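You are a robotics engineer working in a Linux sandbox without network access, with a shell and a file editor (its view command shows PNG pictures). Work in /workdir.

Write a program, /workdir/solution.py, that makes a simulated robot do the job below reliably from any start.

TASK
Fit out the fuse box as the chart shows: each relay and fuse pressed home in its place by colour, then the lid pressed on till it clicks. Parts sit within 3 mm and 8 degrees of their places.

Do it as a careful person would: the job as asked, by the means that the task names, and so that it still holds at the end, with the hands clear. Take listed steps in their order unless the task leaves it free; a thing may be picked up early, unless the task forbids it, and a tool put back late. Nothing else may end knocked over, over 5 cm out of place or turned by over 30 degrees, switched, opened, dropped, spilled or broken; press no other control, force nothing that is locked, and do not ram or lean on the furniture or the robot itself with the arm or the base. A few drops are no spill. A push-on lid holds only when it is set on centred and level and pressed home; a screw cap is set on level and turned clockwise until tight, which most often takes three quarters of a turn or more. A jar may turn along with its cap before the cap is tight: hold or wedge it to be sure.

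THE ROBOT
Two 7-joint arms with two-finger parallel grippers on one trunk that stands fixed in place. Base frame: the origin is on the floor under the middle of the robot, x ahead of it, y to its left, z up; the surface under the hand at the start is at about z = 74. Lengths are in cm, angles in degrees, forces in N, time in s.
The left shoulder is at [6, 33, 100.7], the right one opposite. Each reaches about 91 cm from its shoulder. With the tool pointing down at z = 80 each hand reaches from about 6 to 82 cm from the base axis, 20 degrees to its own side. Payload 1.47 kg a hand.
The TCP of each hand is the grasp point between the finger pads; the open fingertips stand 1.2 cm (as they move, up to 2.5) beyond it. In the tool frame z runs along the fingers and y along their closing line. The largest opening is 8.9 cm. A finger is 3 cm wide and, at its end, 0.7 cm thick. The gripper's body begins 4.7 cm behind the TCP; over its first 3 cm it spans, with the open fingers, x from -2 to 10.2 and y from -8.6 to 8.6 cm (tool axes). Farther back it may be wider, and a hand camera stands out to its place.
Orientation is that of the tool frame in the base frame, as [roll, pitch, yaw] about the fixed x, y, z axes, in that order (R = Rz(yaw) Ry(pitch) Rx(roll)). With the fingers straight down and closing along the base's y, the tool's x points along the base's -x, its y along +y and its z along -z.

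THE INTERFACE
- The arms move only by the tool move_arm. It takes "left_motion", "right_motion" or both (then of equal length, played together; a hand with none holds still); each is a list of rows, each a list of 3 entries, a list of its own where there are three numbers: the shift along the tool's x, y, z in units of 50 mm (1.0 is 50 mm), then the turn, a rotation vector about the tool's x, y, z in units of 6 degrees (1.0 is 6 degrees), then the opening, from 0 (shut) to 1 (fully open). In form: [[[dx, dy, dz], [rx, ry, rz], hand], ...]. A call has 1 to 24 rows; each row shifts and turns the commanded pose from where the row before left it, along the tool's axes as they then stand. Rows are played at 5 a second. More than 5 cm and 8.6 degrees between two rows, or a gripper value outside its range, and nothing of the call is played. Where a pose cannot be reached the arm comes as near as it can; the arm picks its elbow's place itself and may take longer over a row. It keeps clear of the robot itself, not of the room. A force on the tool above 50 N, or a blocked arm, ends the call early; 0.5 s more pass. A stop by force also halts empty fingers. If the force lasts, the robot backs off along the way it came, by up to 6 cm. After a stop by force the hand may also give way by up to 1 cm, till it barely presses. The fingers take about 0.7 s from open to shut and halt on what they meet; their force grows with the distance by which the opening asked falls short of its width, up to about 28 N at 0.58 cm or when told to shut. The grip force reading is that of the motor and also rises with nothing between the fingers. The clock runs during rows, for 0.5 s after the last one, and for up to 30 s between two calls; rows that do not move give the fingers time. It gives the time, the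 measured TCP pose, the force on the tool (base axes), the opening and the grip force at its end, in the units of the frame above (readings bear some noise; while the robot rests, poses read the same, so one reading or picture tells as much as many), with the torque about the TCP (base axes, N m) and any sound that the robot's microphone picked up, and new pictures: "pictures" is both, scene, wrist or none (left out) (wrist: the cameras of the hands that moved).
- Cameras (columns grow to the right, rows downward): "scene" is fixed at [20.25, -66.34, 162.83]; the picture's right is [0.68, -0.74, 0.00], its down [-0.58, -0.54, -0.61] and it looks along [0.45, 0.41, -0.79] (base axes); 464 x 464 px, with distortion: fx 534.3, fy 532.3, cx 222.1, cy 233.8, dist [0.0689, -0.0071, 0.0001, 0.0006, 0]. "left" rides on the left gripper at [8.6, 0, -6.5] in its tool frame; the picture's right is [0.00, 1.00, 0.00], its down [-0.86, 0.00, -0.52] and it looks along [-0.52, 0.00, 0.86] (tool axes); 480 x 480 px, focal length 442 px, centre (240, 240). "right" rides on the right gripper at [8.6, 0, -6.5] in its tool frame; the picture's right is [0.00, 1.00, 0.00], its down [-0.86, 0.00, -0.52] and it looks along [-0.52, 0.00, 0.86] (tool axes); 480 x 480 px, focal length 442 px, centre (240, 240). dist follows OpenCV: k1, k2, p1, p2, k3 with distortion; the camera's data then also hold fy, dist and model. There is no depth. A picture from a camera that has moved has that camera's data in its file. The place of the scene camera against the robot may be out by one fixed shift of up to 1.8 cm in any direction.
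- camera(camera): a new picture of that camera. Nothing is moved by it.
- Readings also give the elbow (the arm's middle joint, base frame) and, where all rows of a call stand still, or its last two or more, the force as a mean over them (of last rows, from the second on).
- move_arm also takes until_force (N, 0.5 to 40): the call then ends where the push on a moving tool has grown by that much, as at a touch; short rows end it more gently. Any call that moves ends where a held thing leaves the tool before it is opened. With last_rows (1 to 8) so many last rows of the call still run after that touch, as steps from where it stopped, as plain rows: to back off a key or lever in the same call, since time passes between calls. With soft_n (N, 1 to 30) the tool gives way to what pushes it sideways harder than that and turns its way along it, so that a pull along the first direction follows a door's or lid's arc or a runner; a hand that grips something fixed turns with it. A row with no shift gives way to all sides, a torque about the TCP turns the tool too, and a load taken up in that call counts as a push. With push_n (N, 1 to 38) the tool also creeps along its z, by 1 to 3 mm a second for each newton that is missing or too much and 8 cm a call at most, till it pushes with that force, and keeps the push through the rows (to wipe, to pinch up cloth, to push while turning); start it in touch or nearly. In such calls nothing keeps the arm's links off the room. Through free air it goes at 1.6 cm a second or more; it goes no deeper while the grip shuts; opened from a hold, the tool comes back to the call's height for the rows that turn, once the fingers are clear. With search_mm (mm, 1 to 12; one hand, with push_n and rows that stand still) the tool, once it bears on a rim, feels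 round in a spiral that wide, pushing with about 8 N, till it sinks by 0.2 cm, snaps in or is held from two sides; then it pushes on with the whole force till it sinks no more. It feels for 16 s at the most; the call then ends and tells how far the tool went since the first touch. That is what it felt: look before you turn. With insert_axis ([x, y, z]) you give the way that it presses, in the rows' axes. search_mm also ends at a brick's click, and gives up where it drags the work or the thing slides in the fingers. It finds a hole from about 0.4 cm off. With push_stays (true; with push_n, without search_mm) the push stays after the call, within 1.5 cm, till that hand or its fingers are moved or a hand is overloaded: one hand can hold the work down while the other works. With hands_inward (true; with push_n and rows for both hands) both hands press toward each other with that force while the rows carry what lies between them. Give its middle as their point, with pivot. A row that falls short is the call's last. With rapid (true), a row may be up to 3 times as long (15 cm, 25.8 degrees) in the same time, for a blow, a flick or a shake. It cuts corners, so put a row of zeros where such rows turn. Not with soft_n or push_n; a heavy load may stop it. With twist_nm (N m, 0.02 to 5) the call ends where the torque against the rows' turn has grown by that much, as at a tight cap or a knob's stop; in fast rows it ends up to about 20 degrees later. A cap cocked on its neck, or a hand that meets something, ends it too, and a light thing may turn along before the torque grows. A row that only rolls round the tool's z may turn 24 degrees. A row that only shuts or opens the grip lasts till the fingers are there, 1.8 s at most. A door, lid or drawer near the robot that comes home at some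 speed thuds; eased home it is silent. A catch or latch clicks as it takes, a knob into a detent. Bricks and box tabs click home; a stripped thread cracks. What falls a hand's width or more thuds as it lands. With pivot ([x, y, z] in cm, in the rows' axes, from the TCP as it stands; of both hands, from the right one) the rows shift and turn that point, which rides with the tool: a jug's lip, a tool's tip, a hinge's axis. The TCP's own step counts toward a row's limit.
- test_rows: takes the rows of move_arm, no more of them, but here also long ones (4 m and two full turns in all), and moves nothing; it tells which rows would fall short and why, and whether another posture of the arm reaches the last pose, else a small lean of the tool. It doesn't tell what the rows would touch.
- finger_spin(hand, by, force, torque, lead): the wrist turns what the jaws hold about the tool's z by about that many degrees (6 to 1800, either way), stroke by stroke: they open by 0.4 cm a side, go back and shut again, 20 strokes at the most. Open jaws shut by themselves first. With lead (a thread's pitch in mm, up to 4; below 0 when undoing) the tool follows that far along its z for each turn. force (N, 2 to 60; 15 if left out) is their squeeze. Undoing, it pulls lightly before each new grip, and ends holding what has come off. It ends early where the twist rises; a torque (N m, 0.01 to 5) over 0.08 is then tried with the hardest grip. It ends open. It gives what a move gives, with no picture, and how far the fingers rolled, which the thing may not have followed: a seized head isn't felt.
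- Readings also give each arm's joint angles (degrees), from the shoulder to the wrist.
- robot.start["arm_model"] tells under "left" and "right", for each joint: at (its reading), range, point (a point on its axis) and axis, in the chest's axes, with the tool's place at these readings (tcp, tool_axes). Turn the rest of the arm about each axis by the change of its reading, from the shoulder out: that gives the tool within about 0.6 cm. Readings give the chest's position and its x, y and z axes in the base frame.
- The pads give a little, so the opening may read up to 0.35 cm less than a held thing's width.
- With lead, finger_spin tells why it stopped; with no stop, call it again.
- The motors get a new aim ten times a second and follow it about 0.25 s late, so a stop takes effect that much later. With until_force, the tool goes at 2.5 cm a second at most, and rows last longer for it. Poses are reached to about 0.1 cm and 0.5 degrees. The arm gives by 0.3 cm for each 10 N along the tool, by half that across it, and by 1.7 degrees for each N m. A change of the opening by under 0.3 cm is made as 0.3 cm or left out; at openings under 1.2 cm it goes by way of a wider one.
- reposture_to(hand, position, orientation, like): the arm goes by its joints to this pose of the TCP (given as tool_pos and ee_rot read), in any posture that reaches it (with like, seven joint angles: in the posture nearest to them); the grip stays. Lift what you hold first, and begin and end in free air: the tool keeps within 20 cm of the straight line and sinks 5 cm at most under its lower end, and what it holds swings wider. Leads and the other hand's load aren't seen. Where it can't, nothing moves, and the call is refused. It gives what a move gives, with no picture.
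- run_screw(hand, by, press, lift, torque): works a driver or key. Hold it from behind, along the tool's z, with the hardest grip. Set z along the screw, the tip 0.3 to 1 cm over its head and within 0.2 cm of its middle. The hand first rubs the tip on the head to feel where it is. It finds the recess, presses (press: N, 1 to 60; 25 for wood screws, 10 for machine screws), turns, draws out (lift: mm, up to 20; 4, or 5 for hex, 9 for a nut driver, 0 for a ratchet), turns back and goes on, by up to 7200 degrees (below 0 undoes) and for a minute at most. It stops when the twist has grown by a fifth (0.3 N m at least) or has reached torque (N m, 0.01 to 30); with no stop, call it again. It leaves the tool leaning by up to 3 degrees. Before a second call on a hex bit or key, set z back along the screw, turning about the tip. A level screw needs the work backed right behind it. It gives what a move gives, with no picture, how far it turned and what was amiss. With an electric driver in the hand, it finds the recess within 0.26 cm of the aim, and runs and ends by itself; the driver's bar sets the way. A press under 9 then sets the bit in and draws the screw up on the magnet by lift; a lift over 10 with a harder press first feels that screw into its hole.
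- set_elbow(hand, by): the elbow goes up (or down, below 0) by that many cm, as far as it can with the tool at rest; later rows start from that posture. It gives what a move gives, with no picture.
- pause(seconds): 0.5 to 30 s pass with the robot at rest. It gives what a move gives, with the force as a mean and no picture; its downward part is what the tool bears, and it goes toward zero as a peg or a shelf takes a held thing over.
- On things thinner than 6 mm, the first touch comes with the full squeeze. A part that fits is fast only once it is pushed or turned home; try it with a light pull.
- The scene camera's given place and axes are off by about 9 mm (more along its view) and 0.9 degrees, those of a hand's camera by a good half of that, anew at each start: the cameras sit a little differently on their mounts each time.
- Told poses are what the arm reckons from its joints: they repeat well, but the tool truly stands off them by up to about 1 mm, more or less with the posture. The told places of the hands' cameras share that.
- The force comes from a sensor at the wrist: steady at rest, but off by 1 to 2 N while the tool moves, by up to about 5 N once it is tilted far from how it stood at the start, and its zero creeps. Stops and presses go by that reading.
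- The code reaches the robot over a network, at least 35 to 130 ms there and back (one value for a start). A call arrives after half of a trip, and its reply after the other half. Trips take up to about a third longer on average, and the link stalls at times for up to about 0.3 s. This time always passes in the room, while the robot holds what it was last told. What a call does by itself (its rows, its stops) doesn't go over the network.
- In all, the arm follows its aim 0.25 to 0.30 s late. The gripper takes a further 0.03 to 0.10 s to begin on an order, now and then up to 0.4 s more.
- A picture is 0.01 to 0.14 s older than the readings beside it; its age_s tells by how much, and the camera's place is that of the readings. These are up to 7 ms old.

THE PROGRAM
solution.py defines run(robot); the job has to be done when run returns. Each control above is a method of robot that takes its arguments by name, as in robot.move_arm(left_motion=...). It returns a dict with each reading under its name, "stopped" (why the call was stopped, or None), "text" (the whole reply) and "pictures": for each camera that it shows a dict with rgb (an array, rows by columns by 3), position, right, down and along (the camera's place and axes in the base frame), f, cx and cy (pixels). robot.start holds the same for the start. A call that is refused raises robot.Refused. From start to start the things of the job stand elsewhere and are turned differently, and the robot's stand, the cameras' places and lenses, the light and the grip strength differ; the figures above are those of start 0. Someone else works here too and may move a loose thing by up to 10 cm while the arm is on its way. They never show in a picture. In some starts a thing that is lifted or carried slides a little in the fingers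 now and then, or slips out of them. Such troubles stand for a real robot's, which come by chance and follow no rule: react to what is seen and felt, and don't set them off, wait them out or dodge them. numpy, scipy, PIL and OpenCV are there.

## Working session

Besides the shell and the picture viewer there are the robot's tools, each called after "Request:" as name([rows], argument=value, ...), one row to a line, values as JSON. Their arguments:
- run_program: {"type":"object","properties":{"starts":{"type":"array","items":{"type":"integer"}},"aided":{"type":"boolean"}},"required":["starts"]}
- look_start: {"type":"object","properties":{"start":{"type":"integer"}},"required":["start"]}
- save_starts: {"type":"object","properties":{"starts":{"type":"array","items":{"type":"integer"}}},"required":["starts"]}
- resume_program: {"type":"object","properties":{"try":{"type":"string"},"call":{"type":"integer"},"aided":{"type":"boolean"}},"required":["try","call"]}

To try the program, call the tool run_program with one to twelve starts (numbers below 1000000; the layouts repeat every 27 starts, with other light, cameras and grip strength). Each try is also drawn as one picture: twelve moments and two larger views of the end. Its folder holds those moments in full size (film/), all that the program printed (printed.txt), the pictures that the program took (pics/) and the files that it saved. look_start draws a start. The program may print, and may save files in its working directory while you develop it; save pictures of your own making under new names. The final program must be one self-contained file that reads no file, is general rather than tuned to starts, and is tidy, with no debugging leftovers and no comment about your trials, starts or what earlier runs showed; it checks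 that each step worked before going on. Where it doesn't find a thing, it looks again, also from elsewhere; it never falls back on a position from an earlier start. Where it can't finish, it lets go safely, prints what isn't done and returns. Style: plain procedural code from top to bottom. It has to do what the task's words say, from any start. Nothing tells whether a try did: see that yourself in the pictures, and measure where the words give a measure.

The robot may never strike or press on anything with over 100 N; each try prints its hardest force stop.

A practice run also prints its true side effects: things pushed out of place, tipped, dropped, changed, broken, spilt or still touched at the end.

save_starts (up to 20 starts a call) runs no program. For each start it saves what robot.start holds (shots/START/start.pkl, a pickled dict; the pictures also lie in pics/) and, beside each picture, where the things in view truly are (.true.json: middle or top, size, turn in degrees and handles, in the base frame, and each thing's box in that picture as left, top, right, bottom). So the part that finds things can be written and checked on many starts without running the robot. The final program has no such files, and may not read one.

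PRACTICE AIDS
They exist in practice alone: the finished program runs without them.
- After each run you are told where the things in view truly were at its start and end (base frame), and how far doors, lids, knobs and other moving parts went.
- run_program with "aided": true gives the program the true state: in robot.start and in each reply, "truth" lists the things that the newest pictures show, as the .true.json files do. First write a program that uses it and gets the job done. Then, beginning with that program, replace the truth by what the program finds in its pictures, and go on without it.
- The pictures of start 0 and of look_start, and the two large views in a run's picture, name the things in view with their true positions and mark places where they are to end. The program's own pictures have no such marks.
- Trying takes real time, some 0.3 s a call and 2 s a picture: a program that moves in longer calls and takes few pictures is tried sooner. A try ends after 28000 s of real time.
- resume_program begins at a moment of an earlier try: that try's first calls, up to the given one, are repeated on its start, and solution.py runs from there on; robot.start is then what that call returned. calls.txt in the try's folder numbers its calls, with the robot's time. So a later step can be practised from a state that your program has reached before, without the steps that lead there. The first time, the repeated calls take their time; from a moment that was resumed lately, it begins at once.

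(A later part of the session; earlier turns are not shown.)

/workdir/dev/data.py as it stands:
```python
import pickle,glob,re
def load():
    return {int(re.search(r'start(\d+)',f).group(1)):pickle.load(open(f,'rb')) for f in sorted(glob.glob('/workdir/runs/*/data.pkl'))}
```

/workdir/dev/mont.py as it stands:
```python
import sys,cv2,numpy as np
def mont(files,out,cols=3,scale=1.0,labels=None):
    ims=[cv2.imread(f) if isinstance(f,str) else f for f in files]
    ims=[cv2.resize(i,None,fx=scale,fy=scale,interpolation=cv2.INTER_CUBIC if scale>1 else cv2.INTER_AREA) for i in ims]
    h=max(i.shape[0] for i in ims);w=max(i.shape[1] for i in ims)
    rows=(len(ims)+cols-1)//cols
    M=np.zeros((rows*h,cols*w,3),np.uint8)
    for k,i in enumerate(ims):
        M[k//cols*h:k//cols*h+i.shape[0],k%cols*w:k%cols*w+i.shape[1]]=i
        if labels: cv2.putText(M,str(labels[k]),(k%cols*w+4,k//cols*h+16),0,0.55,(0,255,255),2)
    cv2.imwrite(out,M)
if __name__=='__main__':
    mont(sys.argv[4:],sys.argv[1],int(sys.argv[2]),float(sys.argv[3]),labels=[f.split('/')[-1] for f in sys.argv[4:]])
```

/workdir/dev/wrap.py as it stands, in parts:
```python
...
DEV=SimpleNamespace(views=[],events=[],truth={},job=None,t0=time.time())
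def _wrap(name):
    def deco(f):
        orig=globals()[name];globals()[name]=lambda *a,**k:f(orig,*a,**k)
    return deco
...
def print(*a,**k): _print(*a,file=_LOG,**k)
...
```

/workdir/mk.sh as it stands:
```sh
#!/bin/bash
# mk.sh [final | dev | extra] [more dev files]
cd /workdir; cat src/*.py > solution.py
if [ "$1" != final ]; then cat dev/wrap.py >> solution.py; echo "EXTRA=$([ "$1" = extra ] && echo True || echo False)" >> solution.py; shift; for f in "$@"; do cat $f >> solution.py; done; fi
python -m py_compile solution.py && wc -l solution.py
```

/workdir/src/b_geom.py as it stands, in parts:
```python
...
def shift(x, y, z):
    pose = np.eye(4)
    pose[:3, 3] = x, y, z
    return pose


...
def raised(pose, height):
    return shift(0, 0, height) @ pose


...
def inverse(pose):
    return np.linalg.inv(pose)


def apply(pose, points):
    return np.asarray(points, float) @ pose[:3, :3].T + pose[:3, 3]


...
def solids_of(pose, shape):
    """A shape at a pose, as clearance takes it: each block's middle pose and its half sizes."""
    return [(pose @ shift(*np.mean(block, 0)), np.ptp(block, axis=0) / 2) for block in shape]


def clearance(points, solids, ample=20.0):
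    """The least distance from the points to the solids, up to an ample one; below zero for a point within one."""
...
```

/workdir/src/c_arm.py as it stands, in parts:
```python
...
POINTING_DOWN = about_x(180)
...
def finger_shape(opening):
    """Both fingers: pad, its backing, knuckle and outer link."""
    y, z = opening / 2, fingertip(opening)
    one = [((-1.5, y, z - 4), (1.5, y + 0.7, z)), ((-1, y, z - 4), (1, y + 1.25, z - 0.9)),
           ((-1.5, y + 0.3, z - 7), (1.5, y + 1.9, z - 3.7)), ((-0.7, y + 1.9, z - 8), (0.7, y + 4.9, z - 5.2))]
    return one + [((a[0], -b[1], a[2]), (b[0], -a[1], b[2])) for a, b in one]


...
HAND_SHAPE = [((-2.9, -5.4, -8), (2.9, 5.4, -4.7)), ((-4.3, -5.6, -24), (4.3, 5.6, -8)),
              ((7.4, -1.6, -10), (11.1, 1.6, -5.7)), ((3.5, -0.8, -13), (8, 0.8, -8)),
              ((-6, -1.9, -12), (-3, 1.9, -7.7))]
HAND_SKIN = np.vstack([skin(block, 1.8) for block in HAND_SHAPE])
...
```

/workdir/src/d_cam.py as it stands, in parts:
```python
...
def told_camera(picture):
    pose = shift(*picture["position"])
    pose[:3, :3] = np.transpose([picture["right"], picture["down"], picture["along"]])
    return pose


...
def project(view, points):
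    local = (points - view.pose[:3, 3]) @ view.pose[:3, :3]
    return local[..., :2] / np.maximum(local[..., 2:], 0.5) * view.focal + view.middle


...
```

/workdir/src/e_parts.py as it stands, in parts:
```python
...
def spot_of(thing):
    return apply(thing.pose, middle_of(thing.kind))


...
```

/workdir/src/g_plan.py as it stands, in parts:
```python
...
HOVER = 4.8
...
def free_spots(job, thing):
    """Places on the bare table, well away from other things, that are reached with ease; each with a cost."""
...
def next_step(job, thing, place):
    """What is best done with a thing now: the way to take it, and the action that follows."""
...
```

```bash
cd /workdir; ls -la runs/023_start109; cut -c1-220 runs/023_start109/log.txt | head -150
```

```text
total 1696
drwxr-xr-x  2 agent agent    4096 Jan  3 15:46 .
drwxr-xr-x 91 agent agent    4096 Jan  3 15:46 ..
-rw-r--r--  1 agent agent   26102 Jan  1  1970 calls.txt
-rw-r--r--  1 agent agent 1066818 Jan  1  1970 film.png
-rw-r--r--  1 agent agent  518850 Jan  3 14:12 jobs.pkl
-rw-r--r--  1 agent agent   12583 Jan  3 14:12 log.txt
-rw-r--r--  1 agent agent      29 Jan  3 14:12 printed.txt
-rw-r--r--  1 agent agent   87867 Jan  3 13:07 solution.py
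[115 c73] box [ 63.02 -19.99  78.43] [ 63.06 -20.    78.46] rack [-6.52 28.49 -2.73] True 15 ['blac', 'blac', 'blue', 'blue', 'brow', 'gree', 'gree', 'grey', 'oran', 'oran', 'purp', 'red', 'whit', 'yell', 'yell']
[134 c76] R1 black flat [71.22  2.11 75.4 ]  -> set_down right cost 7.3 tilt -30 open 3.1 cpu 2 v23 k73
[150 c83]     closed right 2.8 27.7 [0.0, 0.2, 0.6]
[153 c85] refused reposture_to right [15. 63. 10. 42. 21. 72. 92.] [14. 63. 11. 42. 21. 72. 92.] [71.  1. 87.] [72.  1. 87.]
R1: the relay slipped out of the right hand
[170 c94] inspect 1 0 v24
[508 c173] R1 black askew [ 62.45 -23.99  81.64]  -> set_down right cost 1.1 tilt 0 open 4.1 cpu 3 v49 k94
[547 c177]     closed right 0.0 16.7 [-0.8, 1.0, -0.2]
R1: the right hand has no proper grip on the black relay
[555 c182] inspect 1 0 v50
[1270 c337] R1 black askew [ 68.49 -24.1   83.02]  -> set_down right cost 1.5 tilt 0 open 4.4 cpu 1 v99 k182
[1307 c341]     closed right 0.0 22.4 [0.1, 0.9, -1.8]
R1: the right hand has no proper grip on the black relay
[1313 c346] inspect 1 0 v100
[1542 c390] R1 black askew [ 62.46 -19.41  81.18]  -> set_down right cost 1.4 tilt 0 open 4.2 cpu 2 v114 k346
[1580 c394]     closed right 0.0 20.2 [-0.2, 1.1, -1.3]
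R1: the right hand has no proper grip on the black relay
[1589 c399] inspect 1 0 v115
[1791 c440] R1 black askew [ 58.61 -25.77  81.63]  -> set_down right cost 1.1 tilt -0 open 4.7 cpu 3 v128 k399
[1829 c444]     closed right 0.0 20.2 [-0.5, 0.8, -2.3]
R1: the right hand has no proper grip on the black relay
[1837 c449] inspect 1 0 v129
[2194 c528] R1 black flat [75.76 -7.06 75.4 ]  -> set_down right cost 7.3 tilt -35 open 3.1 cpu 2 v154 k449
[2208 c535]     closed right 2.8 27.7 [-1.1, 0.0, -2.3]
[2211 c537] refused reposture_to right [  3.  50.  15.  68.  26.  50. 101.] [  3.  50.  15.  68.  26.  50. 101.] [75. -8. 87.] [75. -8. 87.]
R1: the relay slipped out of the right hand
[2229 c546] inspect 1 0 v155
[2236 c550] R2 grey flat [76.5  18.46 75.4 ]  -> set_down left cost 2.4 tilt -10 open 4.0 cpu 6 v156 k546
[2250 c554]     closed left 2.8 28.2 [0.5, -0.7, -0.1]
[2267 c563] R2 grey flat [44.97 22.02 75.4 ]  -> set_down right cost 5.6 tilt 50 open 4.0 cpu 2 v157 k560
[2284 c571]     closed right 2.8 27.9 [-0.5, -0.7, -3.3]
[2286 c573] refused reposture_to right [ 84.  50. -20.  83. -45.  54. 114.] [ 75.  59. -14.  57. -28.  76. -68.] [43. 22. 82.] [44. 23. 83.]
R2: the right hand has no clear way
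[2297 c578]     move_arm {'until_force': 3} stopped in row 7 (right hand): the force on the tool changed by as muc | heard None F 3 []
[2303 c583] inspect 1 0 v158
[2308 c586] R2 grey upright [37.08 -2.01 76.43]  -> fit_in right cost 0.8 tilt -0 open 4.0 cpu 0 v159 k583
[2319 c590]     closed right 2.8 27.5 [-0.5, 1.0, -2.5]
[2329 c594]     move_arm {'push_n': 30, 'search_mm': 4} stopped in row 10 (right hand): it sank and bears again, or is held fr | heard snap F 4 [[0.01, 0.0, -0.76]]
[2329 c594]     pushed [4.15 2.59 0.01] 2.8 [-0.3, 1.4, -3.3]
[2337 c600] R3 white flat [65.42  0.37 75.4 ]  -> set_down right cost 1.9 tilt -0 open 4.0 cpu 10 v160 k596
[2362 c608]     closed right 2.8 27.8 [-0.3, 0.8, -2.2]
[2375 c614]     move_arm {'until_force': 3} stopped in row 4 (right hand): the force on the tool changed by as muc | heard None F 2 []
[2384 c620] R3 white flat [45.03 21.94 75.4 ]  -> set_down right cost 6.2 tilt -25 open 4.0 cpu 3 v161 k616
R3: the right hand has no clear way
[2396 c625] inspect 0.74 1 v162
[2402 c629] R3 white flat [45.03 21.95 75.4 ]  -> set_down right cost 6.8 tilt -25 open 4.0 cpu 4 v163 k625
R3: the right hand has no clear way
[2416 c634] inspect 0.71 1 v164
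[2422 c638] R3 white flat [45.02 21.95 75.4 ]  -> set_down right cost 7.3 tilt -25 open 4.0 cpu 4 v165 k634
R3: the right hand has no clear way
[2436 c643] inspect 0.61 1 v166
[2444 c647] R3 white flat [45.12 21.97 75.4 ]  -> set_down right cost 7.4 tilt -25 open 4.0 cpu 5 v167 k643
R3: the right hand has no clear way
[2458 c652] inspect 0.72 1 v168
[2464 c656] R3 white flat [45.03 21.94 75.4 ]  -> set_down right cost 7.6 tilt -25 open 4.0 cpu 5 v169 k652
R3: the right hand has no clear way
[2477 c661] inspect 0.72 1 v170
[2482 c665] R4 brown flat [69.29  9.66 75.4 ]  -> set_down left cost 5.5 tilt 50 open 4.0 cpu 1 v171 k661
[2492 c670]     closed left 2.8 28.0 [0.8, 0.2, -2.1]
[2505 c676]     move_arm {'until_force': 3} stopped in row 8 (left hand): the force on the tool changed by as much | heard None F 3 []
[2514 c682] R4 brown upright [37.01 -2.03 76.43]  -> fit_in right cost 1.3 tilt 0 open 4.0 cpu 0 v172 k678
[2522 c686]     closed right 2.83 28.1 [-0.4, 1.0, -2.9]
[2539 c691]     move_arm {'push_n': 30, 'search_mm': 4} stopped in row 10 (right hand): it sank and bears again, or is held fr | heard None F 3 [[-0.2, -0.02, -0.35]]
[2539 c691]     pushed [ 4.19 -7.37  0.5 ] 2.8 [-0.4, 1.0, -2.9]
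[2547 c696]     move_arm {'push_n': 29} None | heard snap F 27 []
[2549 c697]     pushed [ 4.23 -7.38  0.04] 2.8 [4.3, 1.7, 2.2]
[2558 c702] F6 orange flat [44.89 -8.46 74.41]  -> hand_over left cost 3.2 tilt 0 open 4.1 cpu 0 v173 k699
[2574 c710]     closed left 2.91 28.0 [0.1, -0.3, 0.0]
[2588 c716]     closed right 0.87 28.1 [-0.7, 1.0, -1.3]
[2604 c724]     move_arm {'push_n': 30, 'search_mm': 4} stopped in row 10 (right hand): it sank and bears again, or is held fr | heard snap F 3 [[-0.07, 0.02, -1.06]]
[2604 c724]     pushed [-0.5   5.43 -0.01] 0.87 [-2.2, 0.7, -2.5]
[2613 c730] F7 green upright [54.22  8.47 76.78]  -> fit_in right cost 0.7 tilt 0 open 2.1 cpu 0 v174 k726
[2628 c736]     closed right 0.87 28.1 [-0.9, 1.3, -3.0]
[2640 c742]     move_arm {'push_n': 30, 'search_mm': 4} stopped in row 10 (right hand): it sank and bears again, or is held fr | heard snap F 4 [[-0.01, 0.05, -1.05]]
[2640 c742]     pushed [-0.42  1.81 -0.09] 0.87 [0.2, 2.0, -3.3]
[2648 c748] F8 blue upright [58.84  1.25 76.78]  -> fit_in right cost 0.6 tilt 0 open 2.1 cpu 0 v175 k744
[2663 c756]     closed right 0.87 27.4 [-0.6, 1.2, -2.9]
[2674 c762]     move_arm {'push_n': 30, 'search_mm': 4} stopped in row 10 (right hand): it sank and bears again, or is held fr | heard snap F 2 [[0.01, 0.04, -0.64]]
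[2674 c762]     pushed [-0.3  -1.79 -0.22] 0.87 [-0.9, 1.1, -1.8]
[2683 c768] F9 yellow flat [43.95 13.24 74.41]  -> hand_over left cost 3.9 tilt -0 open 4.1 cpu 0 v176 k764
[2692 c772]     closed left 2.91 28.0 [0.2, -0.6, -0.1]
[2704 c778]     closed right 0.87 27.6 [-0.8, 0.3, -1.7]
[2722 c789]     move_arm {'push_n': 30, 'search_mm': 4} stopped in row 10 (right hand): it sank and bears again, or is held fr | heard snap F 3 [[-0.02, 0.03, -1.08]]
[2722 c789]     pushed [-0.4  -5.37  0.27] 0.87 [-0.9, 1.2, -3.1]
[2729 c794] F1 green flat [51.29 -3.03 74.41]  -> set_down right cost 1.0 tilt -0 open 4.1 cpu 2 v177 k791
[2739 c798]     closed right 2.91 28.2 [-0.8, 0.8, -2.7]
[2755 c807] F1 green flat [45.06 -2.01 74.41]  -> hand_over left cost 3.9 tilt -0 open 4.1 cpu 0 v178 k804
[2770 c815]     closed left 2.91 27.9 [0.6, -0.7, -0.2]
[2782 c822]     closed right 0.87 28.0 [-1.1, 0.8, -1.5]
[2796 c828]     move_arm {'push_n': 30, 'search_mm': 4} stopped in row 10 (right hand): it sank and bears again, or is held fr | heard snap F 3 [[-0.05, 0.01, -1.11]]
[2796 c828]     pushed [-4.47  7.18 -0.12] 0.87 [-2.0, 0.8, -2.1]
[2804 c834] F2 blue upright [58.82  4.86 76.78]  -> fit_in right cost 0.7 tilt -0 open 2.1 cpu 0 v179 k830
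[2820 c842]     closed right 0.87 27.9 [-1.0, 0.9, -2.7]
[2836 c850]     move_arm {'push_n': 30, 'search_mm': 4} stopped in row 10 (right hand): it sank and bears again, or is held fr | heard snap F 3 [[-0.05, 0.08, -0.97]]
[2836 c850]     pushed [-4.39  3.55 -0.11] 0.87 [-0.7, 0.6, -2.4]
[2846 c856] F3 yellow flat [39.14  6.17 74.41]  -> hand_over left cost 3.2 tilt 0 open 4.1 cpu 0 v180 k852
[2854 c860]     closed left 2.91 27.2 [0.5, -0.3, -0.2]
[2866 c866]     closed right 0.87 28.1 [-1.2, 0.8, -1.3]
[2884 c875]     move_arm {'push_n': 30, 'search_mm': 4} stopped in row 10 (right hand): it sank and bears again, or is held fr | heard snap F 3 [[-0.03, 0.0, -0.88]]
[2884 c875]     pushed [-4.37 -0.01 -0.08] 0.87 [-0.6, 1.1, -2.4]
[2893 c881] F4 red upright [58.83  8.48 76.78]  -> fit_in right cost 0.6 tilt 0 open 2.1 cpu 0 v181 k877
[2908 c888]     closed right 0.87 28.3 [-0.6, 1.3, -2.3]
[2924 c897]     move_arm {'push_n': 30, 'search_mm': 4} stopped in row 10 (right hand): it sank and bears again, or is held fr | heard snap F 3 [[0.0, 0.08, -0.85]]
[2924 c897]     pushed [-4.36 -3.61 -0.08] 0.87 [-3.1, 1.1, -0.8]
[2933 c903] F5 orange flat [66.76 22.43 74.41]  -> hand_over left cost 3.4 tilt 0 open 4.1 cpu 0 v182 k899
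[2942 c909]     closed left 2.91 28.5 [0.5, -0.3, 0.1]
[2960 c918]     closed right 0.87 27.7 [-0.6, 0.1, -0.7]
[2978 c928]     move_arm {'push_n': 30, 'search_mm': 4} stopped in row 10 (right hand): it sank and bears again, or is held fr | heard snap F 5 [[-0.05, -0.03, -1.1]]
[2978 c928]     pushed [-4.38 -7.19 -0.01] 0.87 [-4.7, 1.1, 0.0]
[3021 c959] R1 black flat [ 75.38 -15.77  75.4 ]  -> set_down right cost 1.1 tilt 10 open 4.0 cpu 11 v191 k930
[3042 c966]     closed right 2.8 27.9 [-0.9, 0.8, -2.5]
[3060 c977] R1 black flat [ 47.08 -18.06  75.4 ]  -> set_down left cost 4.8 tilt 50 open 4.0 cpu 4 v192 k974
[3077 c982]     closed left 2.8 27.4 [1.1, -1.5, 0.1]
[3096 c993] R1 black upright [45.11 -0.05 76.43]  -> fit_in right cost 0.6 tilt -0 open 4.0 cpu 0 v193 k989
[3105 c997]     closed right 2.8 27.5 [-1.3, 1.1, -1.6]
[3118 c1004]     move_arm {'push_n': 30, 'search_mm': 4} stopped in row 10 (right hand): it sank and bears again, or is held fr | heard None F 3 [[-0.02, 0.06, -0.6]]
[3118 c1004]     pushed [4.13 7.56 0.41] 2.8 [-0.4, 1.7, -2.0]
[3124 c1008]     move_arm {'push_n': 26} None | heard snap F 19 []
[3126 c1009]     pushed [ 4.14  7.57 -0.03] 2.8 [0.3, 1.5, 2.3]
[3136 c1015] R3 white flat [45.03 21.94 75.4 ]  -> set_down right cost 7.4 tilt -25 open 4.0 cpu 5 v194 k1011
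R3: the right hand has no clear way
[3149 c1020] inspect 0.61 12 v195
[3155 c1024] R3 white flat [45.02 21.95 75.4 ]  -> set_down right cost 7.8 tilt -25 open 4.0 cpu 5 v196 k1020
R3: the right hand has no clear way
[3168 c1029] inspect 0.63 12 v197
[3175 c1033] R3 white flat [45.03 21.95 75.4 ]  -> set_down right cost 8.1 tilt -25 open 4.0 cpu 3 v198 k1029
R3: the right hand has no clear way
[3186 c1038] inspect 0.62 12 v199
[3193 c1042] R3 white flat [45.08 21.94 75.4 ]  -> set_down right cost 7.9 tilt -25 open 4.0 cpu 5 v200 k1038
R3: the right hand has no clear way
[3208 c1047] inspect 0.59 12 v201
[3215 c1051] R3 white flat [45.09 21.97 75.4 ]  -> set_down right cost 8.4 tilt -25 open 4.0 cpu 5 v202 k1047
R3: the right hand has no clear way
[3230 c1056] inspect 0.58 12 v203
[3236 c1060] R3 white flat [45.09 21.94 75.4 ]  -> set_down right cost 8.8 tilt -25 open 4.0 cpu 5 v204 k1056
R3: the right hand has no clear way
[3252 c1065] inspect 0.58 12 v205
[3260 c1069] R3 white flat [45.04 21.96 75.4 ]  -> set_down right cost 9.1 tilt -25 open 4.0 cpu 5 v206 k1065
R3: the right hand has no clear way
[3273 c1074] inspect 0.58 12 v207
[3279 c1078] R3 white flat [45.03 21.95 75.4 ]  -> set_down right cost 9.4 tilt -25 open 4.0 cpu 5 v208 k1074
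R3: the right hand has no clear way
[3292 c1083] inspect 0.62 12 v209
[3298 c1087] R3 white flat [45.09 21.96 75.4 ]  -> set_down right cost 9.0 tilt -25 open 4.0 cpu 4 v210 k1083
R3: the right hand has no clear way
[3312 c1092] inspect 0.58 12 v211
[3319 c1096] R3 white flat [45.03 21.96 75.4 ]  -> set_down right cost 9.8 tilt -25 open 4.0 cpu 4 v212 k1092
R3: the right hand has no clear way
[3333 c1101] inspect 0.61 12 v213
[3338 c1105] R3 white flat [45.05 21.96 75.4 ]  -> set_down right cost 10.1 tilt -25 open 4.0 cpu 5 v214 k1101
```

```bash
cd /workdir/dev; cat > q1.py <<'E'
from env import *
import env
J=pickle.load(open('/workdir/runs/023_start109/jobs.pkl','rb'))
for k,b in J:
    if k in (73,94,528,449,546,616,620,625,930,1011):
        job=SimpleNamespace(**pickle.loads(b))
        print(k,'chart',job.chart[:3,3],'rack',job.rack[:3,3]);print('  ',[(t.colour[:4],t.kind[0],t.rest[:2],spot_of(t).round().tolist()) for t in job.loose])
E
python q1.py; sed -n 75,95p ../runs/023_start109/calls.txt; sed -n 615,632p ../runs/023_start109/calls.txt
```

```text
73 chart [ 79.64 -16.55  74.  ] rack [56.5  8.5 75.7]
   [('blac', 'l', 'up', [54.0, -59.0, 79.0]), ('yell', 'f', 'fl', [44.0, 13.0, 74.0]), ('oran', 'f', 'fl', [67.0, 22.0, 74.0]), ('grey', 'r', 'fl', [76.0, 18.0, 75.0]), ('gree', 'f', 'fl', [51.0, -3.0, 74.0]), ('yell', 'f', 'fl', [39.0, 6.0, 74.0]), ('oran', 'f', 'fl', [45.0, -8.0, 74.0]), ('whit', 'r', 'fl', [66.0, 0.0, 75.0]), ('blac', 'r', 'fl', [71.0, 2.0, 75.0]), ('gree', 'f', 'up', [54.0, 8.0, 77.0]), ('blue', 'f', 'up', [59.0, 1.0, 77.0]), ('blue', 'f', 'up', [59.0, 5.0, 77.0]), ('red', 'f', 'up', [59.0, 9.0, 77.0]), ('purp', 'f', 'up', [59.0, 12.0, 77.0]), ('brow', 'r', 'fl', [69.0, 10.0, 75.0])]
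94 chart [ 79.64 -16.55  74.  ] rack [56.5  8.5 75.7]
   [('blac', 'l', 'up', [54.0, -59.0, 79.0]), ('yell', 'f', 'fl', [44.0, 13.0, 74.0]), ('oran', 'f', 'fl', [67.0, 22.0, 74.0]), ('grey', 'r', 'fl', [76.0, 18.0, 75.0]), ('gree', 'f', 'fl', [51.0, -3.0, 74.0]), ('yell', 'f', 'fl', [39.0, 6.0, 74.0]), ('oran', 'f', 'fl', [45.0, -8.0, 74.0]), ('gree', 'f', 'up', [54.0, 8.0, 77.0]), ('blue', 'f', 'up', [59.0, 1.0, 77.0]), ('blue', 'f', 'up', [59.0, 5.0, 77.0]), ('red', 'f', 'up', [59.0, 9.0, 77.0]), ('purp', 'f', 'up', [59.0, 12.0, 77.0]), ('brow', 'r', 'fl', [69.0, 10.0, 75.0]), ('whit', 'r', 'fl', [65.0, 0.0, 75.0]), ('blac', 'r', 'fl', [47.0, -20.0, 76.0])]
449 chart [ 79.64 -16.55  74.  ] rack [56.5  8.5 75.7]
   [('blac', 'l', 'up', [54.0, -59.0, 79.0]), ('yell', 'f', 'fl', [44.0, 13.0, 74.0]), ('grey', 'r', 'fl', [76.0, 18.0, 75.0]), ('gree', 'f', 'up', [54.0, 8.0, 77.0]), ('blue', 'f', 'up', [59.0, 1.0, 77.0]), ('blue', 'f', 'up', [59.0, 5.0, 77.0]), ('red', 'f', 'up', [59.0, 9.0, 77.0]), ('purp', 'f', 'up', [59.0, 12.0, 77.0]), ('brow', 'r', 'fl', [69.0, 10.0, 75.0]), ('whit', 'r', 'fl', [65.0, 0.0, 75.0]), ('yell', 'f', 'fl', [39.0, 6.0, 74.0]), ('oran', 'f', 'fl', [45.0, -8.0, 74.0]), ('oran', 'f', 'fl', [67.0, 22.0, 74.0]), ('gree', 'f', 'fl', [51.0, -3.0, 74.0]), ('blac', 'r', 'as', [59.0, -26.0, 82.0])]
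546 chart [ 79.64 -16.55  74.  ] rack [56.5  8.5 75.7]
   [('blac', 'l', 'up', [54.0, -59.0, 79.0]), ('grey', 'r', 'fl', [76.0, 18.0, 75.0]), ('gree', 'f', 'up', [54.0, 8.0, 77.0]), ('blue', 'f', 'up', [59.0, 1.0, 77.0]), ('blue', 'f', 'up', [59.0, 5.0, 77.0]), ('red', 'f', 'up', [59.0, 9.0, 77.0]), ('purp', 'f', 'up', [59.0, 12.0, 77.0]), ('brow', 'r', 'fl', [69.0, 10.0, 75.0]), ('whit', 'r', 'fl', [65.0, 0.0, 75.0]), ('oran', 'f', 'fl', [45.0, -8.0, 74.0]), ('oran', 'f', 'fl', [67.0, 22.0, 74.0]), ('gree', 'f', 'fl', [51.0, -3.0, 74.0]), ('yell', 'f', 'fl', [44.0, 13.0, 74.0]), ('yell', 'f', 'fl', [39.0, 6.0, 74.0]), ('blac', 'r', 'fl', [46.0, -21.0, 76.0])]
616 chart [ 79.64 -16.55  74.  ] rack [56.5  8.5 75.7]
   [('blac', 'l', 'up', [54.0, -59.0, 79.0]), ('gree', 'f', 'up', [54.0, 8.0, 77.0]), ('blue', 'f', 'up', [59.0, 5.0, 77.0]), ('red', 'f', 'up', [59.0, 9.0, 77.0]), ('purp', 'f', 'up', [59.0, 12.0, 77.0]), ('brow', 'r', 'fl', [69.0, 10.0, 75.0]), ('oran', 'f', 'fl', [67.0, 22.0, 74.0]), ('gree', 'f', 'fl', [51.0, -3.0, 74.0]), ('yell', 'f', 'fl', [44.0, 13.0, 74.0]), ('blac', 'r', 'fl', [46.0, -21.0, 76.0]), ('yell', 'f', 'fl', [39.0, 6.0, 74.0]), ('oran', 'f', 'fl', [45.0, -9.0, 74.0]), ('blue', 'f', 'up', [59.0, 1.0, 77.0]), ('whit', 'r', 'fl', [45.0, 22.0, 76.0])]
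625 chart [ 79.64 -16.55  74.  ] rack [56.5  8.5 75.7]
   [('blac', 'l', 'up', [54.0, -59.0, 79.0]), ('gree', 'f', 'up', [54.0, 8.0, 77.0]), ('blue', 'f', 'up', [59.0, 5.0, 77.0]), ('red', 'f', 'up', [59.0, 9.0, 77.0]), ('purp', 'f', 'up', [59.0, 12.0, 77.0]), ('brow', 'r', 'fl', [69.0, 10.0, 75.0]), ('oran', 'f', 'fl', [67.0, 22.0, 74.0]), ('gree', 'f', 'fl', [51.0, -3.0, 74.0]), ('blac', 'r', 'fl', [46.0, -21.0, 76.0]), ('yell', 'f', 'fl', [39.0, 6.0, 74.0]), ('oran', 'f', 'fl', [45.0, -9.0, 74.0]), ('blue', 'f', 'up', [59.0, 1.0, 77.0]), ('yell', 'f', 'fl', [44.0, 13.0, 74.0]), ('whit', 'r', 'fl', [45.0, 22.0, 75.0])]
930 chart [ 79.64 -16.55  74.  ] rack [56.5  8.5 75.7]
   [('blac', 'l', 'up', [54.0, -59.0, 79.0]), ('blac', 'r', 'fl', [46.0, -21.0, 76.0]), ('whit', 'r', 'fl', [45.0, 22.0, 75.0]), ('purp', 'f', 'up', [59.0, 12.0, 77.0])]
1011 chart [ 79.64 -16.55  74.  ] rack [56.5  8.5 75.7]
   [('blac', 'l', 'up', [54.0, -59.0, 79.0]), ('whit', 'r', 'fl', [45.0, 22.0, 75.0]), ('purp', 'f', 'up', [59.0, 12.0, 77.0])]
75 134.5 s move_arm
76 134.5 s camera
77 139.8 s reposture_to
78 141.2 s move_arm
79 144.1 s reposture_to
80 146.8 s move_arm
81 147.8 s move_arm
82 148.8 s move_arm
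83 150.0 s move_arm
84 151.7 s move_arm
85 153.3 s reposture_to
86 154.6 s reposture_to
87 159.9 s reposture_to
88 160.9 s reposture_to
89 161.8 s move_arm
90 163.0 s move_arm
91 166.0 s reposture_to
92 168.2 s reposture_to
93 169.6 s move_arm
94 169.7 s camera
95 173.7 s reposture_to
615 2377.6 s move_arm
616 2380.0 s reposture_to
617 2383.7 s reposture_to
618 2384.5 s move_arm
619 2384.5 s camera
620 2390.9 s reposture_to
621 2391.9 s move_arm
622 2394.5 s reposture_to
623 2395.7 s move_arm
624 2395.7 s camera
625 2398.5 s reposture_to
626 2401.6 s reposture_to
627 2402.4 s move_arm
628 2402.4 s camera
629 2409.8 s reposture_to
630 2411.9 s move_arm
631 2414.8 s reposture_to
632 2416.0 s move_arm
```

View /workdir/runs/023_start109/film.png

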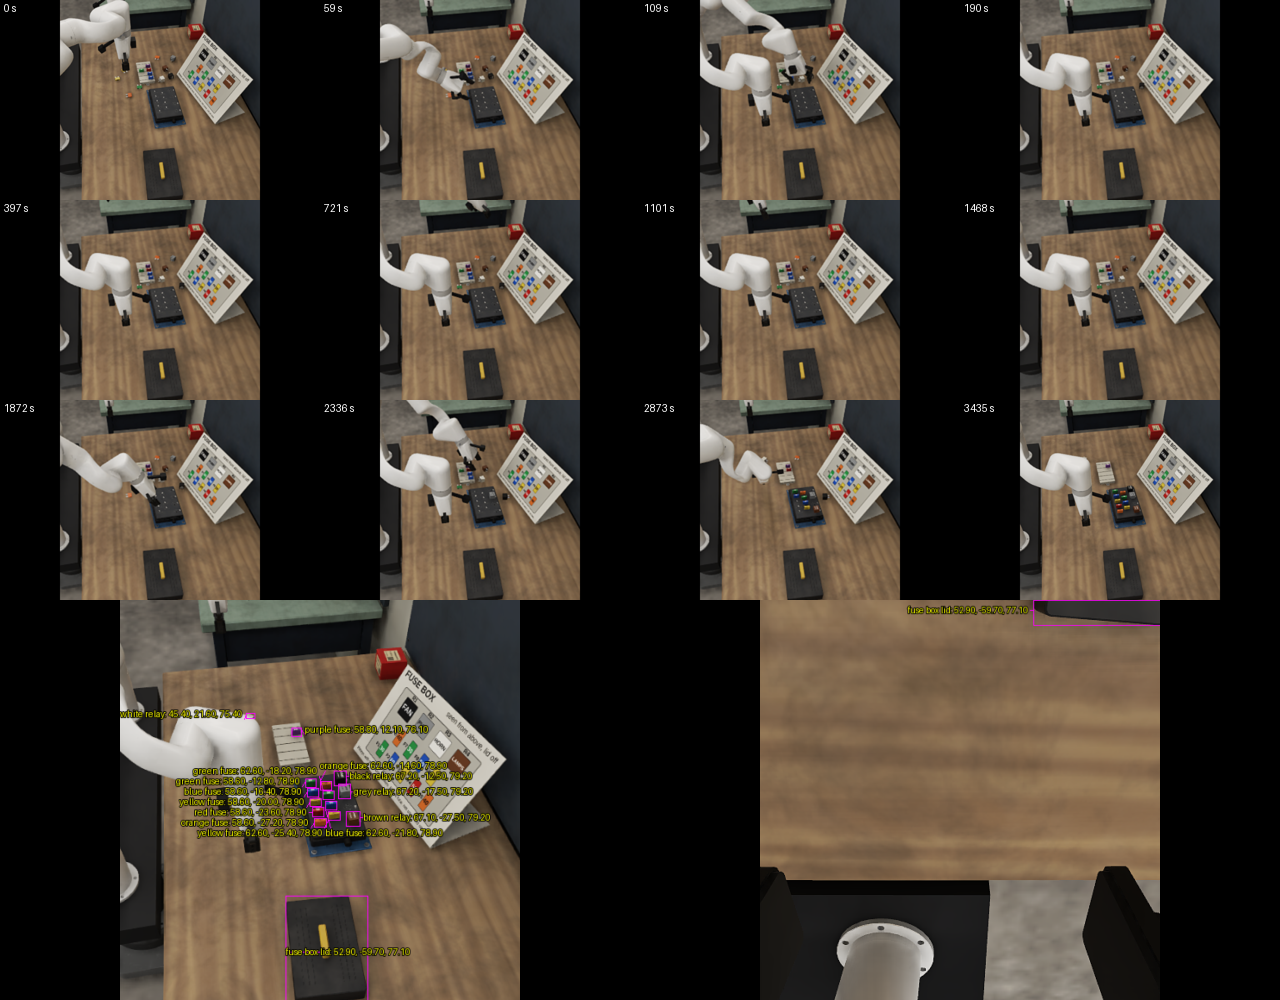

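```bash
cd /workdir/dev; cat > q2.py <<'E'
from env import *
import env
J=dict(pickle.load(open('/workdir/runs/023_start109/jobs.pkl','rb')))
job=SimpleNamespace(**pickle.loads(J[625]))
job.failed_grasps=[]
th=[t for t in job.loose if t.colour=='white'][0]
print(th.pose)
p,a=next_step(job,th,'R3');print(a.__name__,p.hand,p.cost,p.grasp,p.goal, p.goal@inverse(p.in_hand),sep='\n')
for rest in ((40,42,99),(36,54,99),(30,54,99),(40,42,110)):
  S=solids_of(shift(*rest)@POINTING_DOWN,HAND_SHAPE+finger_shape(8.9))
  print(rest,[round(clearance(apply(q,HAND_SKIN),S),1) for q in (p.grasp,raised(p.grasp,HOVER),p.goal@inverse(p.in_hand))])
print(free_spots(job,th))
E
python q2.py; ls ../shots | head -40 | tr '\n' ' '; ls ../shots/0 ../shots/0/pics; cat mont.py
```

```text
[[-0.73 -0.   -0.69 45.9 ]
 [-0.69  0.    0.73 21.02]
 [-0.    1.   -0.   75.4 ]
 [ 0.    0.    0.    1.  ]]
set_down
right
6.2488513766604505
[[-0.62  0.73  0.29 44.37]
 [ 0.66  0.69 -0.31 22.65]
 [-0.42  0.   -0.91 77.47]
 [ 0.    0.    0.    1.  ]]
[[-1.    0.06 -0.   45.  ]
 [-0.06 -1.   -0.   22.  ]
 [-0.   -0.    1.   75.15]
 [ 0.    0.    0.    1.  ]]
[[-0.02  1.   -0.05 45.12]
 [ 0.42  0.06  0.9  19.94]
 [ 0.91 -0.   -0.42 77.39]
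 [ 0.    0.    0.    1.  ]]
(40, 42, 99) [np.float64(0.4), np.float64(-0.5), np.float64(18.9)]
(36, 54, 99) [np.float64(9.9), np.float64(8.3), 20.0]
(30, 54, 99) [np.float64(12.7), np.float64(11.4), 20.0]
(40, 42, 110) [np.float64(9.8), np.float64(5.7), 20.0]
[(np.float64(1.0735680832058818), array([37., -2., 74.])), (np.float64(1.263404031924981), array([ 39., -16.,  74.])), (0.7472135954999579, array([45., 22., 74.]))]
0 1 10 11 12 13 14 15 16 17 18 19 2 20 21 22 23 24 25 26 27 28 29 3 30 31 32 33 34 35 36 37 38 39 4 5 6 7 8 9 ../shots/0:
pics
start.pkl

../shots/0/pics:
000_left.json
000_left.png
000_left.true.json
000_right.json
000_right.png
000_right.true.json
000_scene.json
000_scene.png
000_scene.true.json
import sys,cv2,numpy as np
def mont(files,out,cols=3,scale=1.0,labels=None):
    ims=[cv2.imread(f) if isinstance(f,str) else f for f in files]
    ims=[cv2.resize(i,None,fx=scale,fy=scale,interpolation=cv2.INTER_CUBIC if scale>1 else cv2.INTER_AREA) for i in ims]
    h=max(i.shape[0] for i in ims);w=max(i.shape[1] for i in ims)
    rows=(len(ims)+cols-1)//cols
    M=np.zeros((rows*h,cols*w,3),np.uint8)
    for k,i in enumerate(ims):
        M[k//cols*h:k//cols*h+i.shape[0],k%cols*w:k%cols*w+i.shape[1]]=i
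        if labels: cv2.putText(M,str(labels[k]),(k%cols*w+4,k//cols*h+16),0,0.55,(0,255,255),2)
    cv2.imwrite(out,M)
if __name__=='__main__':
    mont(sys.argv[4:],sys.argv[1],int(sys.argv[2]),float(sys.argv[3]),labels=[f.split('/')[-1] for f in sys.argv[4:]])
```

```bash
cd /workdir/dev; cat > q3.py <<'E'
from env import *
ims=[]
for i in range(27):
    s=pickle.load(open(f'/workdir/shots/{i}/start.pkl','rb'));p=s['pictures']['scene']
    im=np.ascontiguousarray(p['rgb'][...,::-1]).astype(np.uint8)
    v=SimpleNamespace(pose=told_camera(p),focal=p['f'],middle=np.array([p['cx'],p['cy']]))
    for y in (54,-54):
        a,b=project(v,np.array([[34,y,74.],[34,y,99.]])).astype(int)
        cv2.line(im,tuple(map(int,a)),tuple(map(int,b)),(0,255,0),2);cv2.circle(im,tuple(map(int,a)),4,(0,0,255),-1)
    ims.append(im)
mont(ims,'/workdir/v/a.png',7,0.5,labels=list(range(27)))
E
python q3.py
```

```text
(no output)
```

View /workdir/v/a.png

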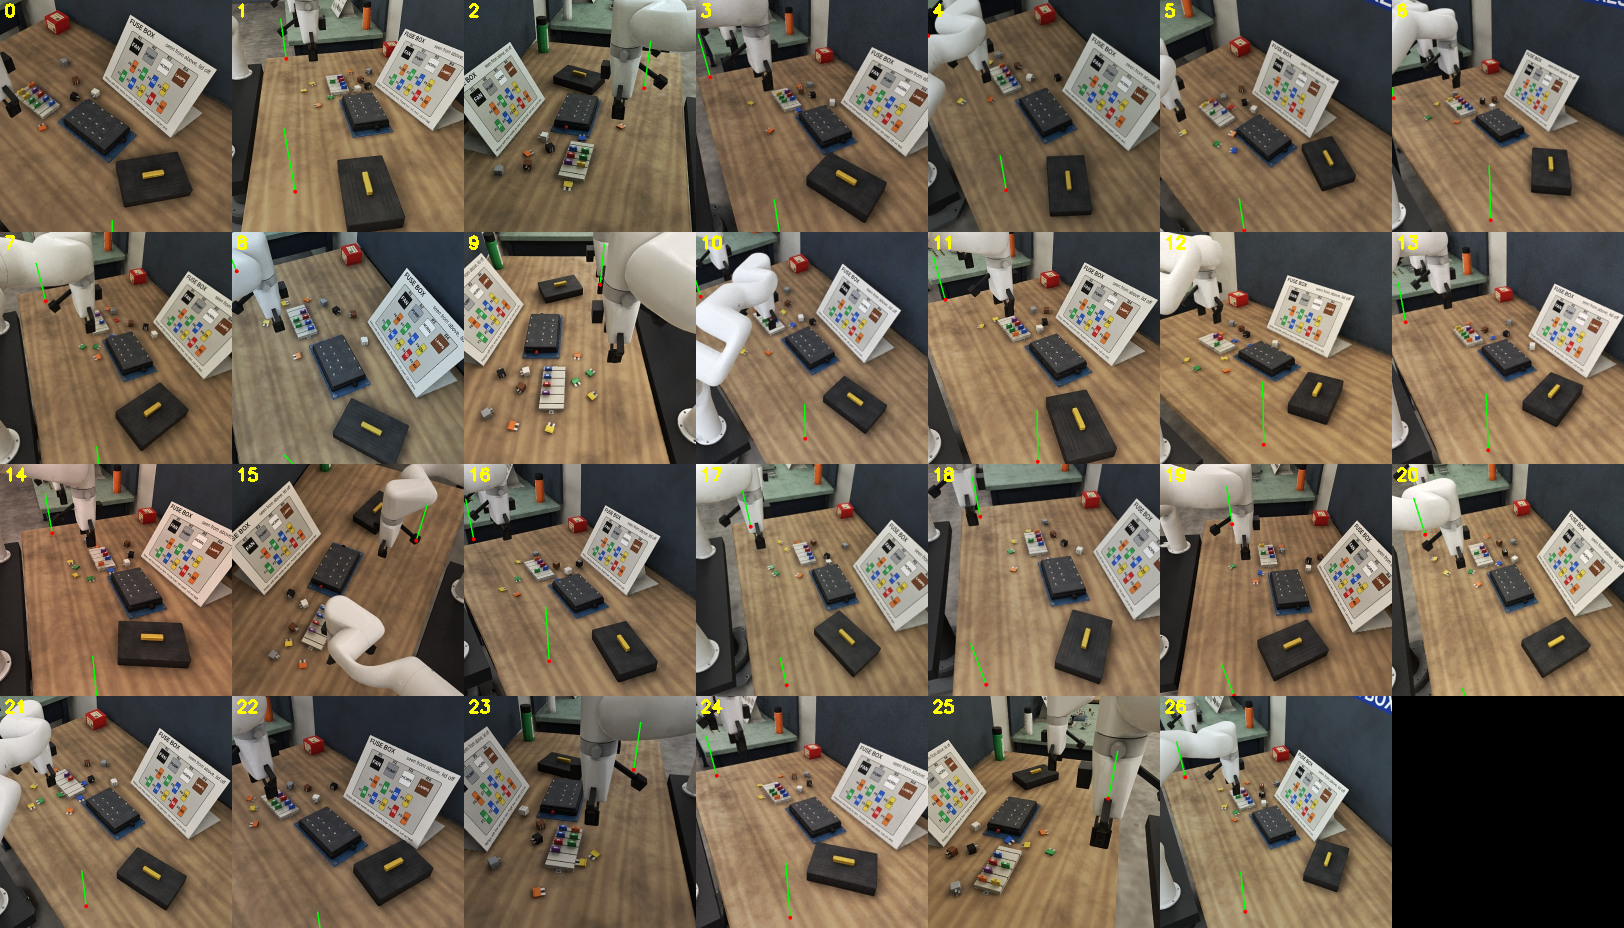

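```bash
cd /workdir; cp -r src dev/src_v3; cat > dev/cut.py <<'E'
@_wrap('take_picture')
def _(o,job,hand):
    if len(DEV.views)>56: raise RuntimeError('cut')
    return o(job,hand)
E
./mk.sh dev dev/cut.py
```

```text
1809 solution.py
```

Request:
run_program(starts=[109])

```text
start 109: the program ran to its end; ended at 1074 s after 559 calls; force stops 0; side effects: none; picture: runs/024_start109/film.png
truly, at the start (base frame, cm): green fuse middle [54.2, 8.5, 76.1], turned 90.0 degrees; blue fuse middle [58.8, 4.9, 76.1], turned 90.0 degrees; yellow fuse middle [39.1, 6.8, 74.4], turned 97.0 degrees; red fuse middle [58.8, 8.5, 76.1], turned 90.0 degrees; orange fuse middle [44.2, -8.4, 74.4], turned 177.0 degrees; orange fuse middle [66.5, 21.9, 74.4], turned -112.0 degrees; green fuse middle [51.2, -2.4, 74.4], turned 89.0 degrees; blue fuse middle [58.8, 1.3, 76.1], turned 90.0 degrees; yellow fuse middle [44.2, 12.7, 74.4], turned -67.0 degrees; black relay middle [71.1, 2.7, 75.4], turned 101.0 degrees; grey relay middle [76.1, 18.1, 75.4], turned -135.0 degrees; white relay middle [64.9, 0.3, 75.4], turned -167.0 degrees; brown relay middle [69.4, 9.1, 75.4], turned -73.0 degrees; fuse box lid middle [52.9, -59.7, 77.1], turned 86.0 degrees; purple fuse middle [58.8, 12.1, 76.1], turned 90.0 degrees
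truly, at the end (base frame, cm): orange fuse middle [58.6, -27.2, 78.9], turned 90.0 degrees; fuse box lid middle [63.0, -20.0, 80.3], turned -90.0 degrees; purple fuse middle [58.8, 12.1, 76.1], turned 90.0 degrees
fitted 14 real 1301 cpu 139
```

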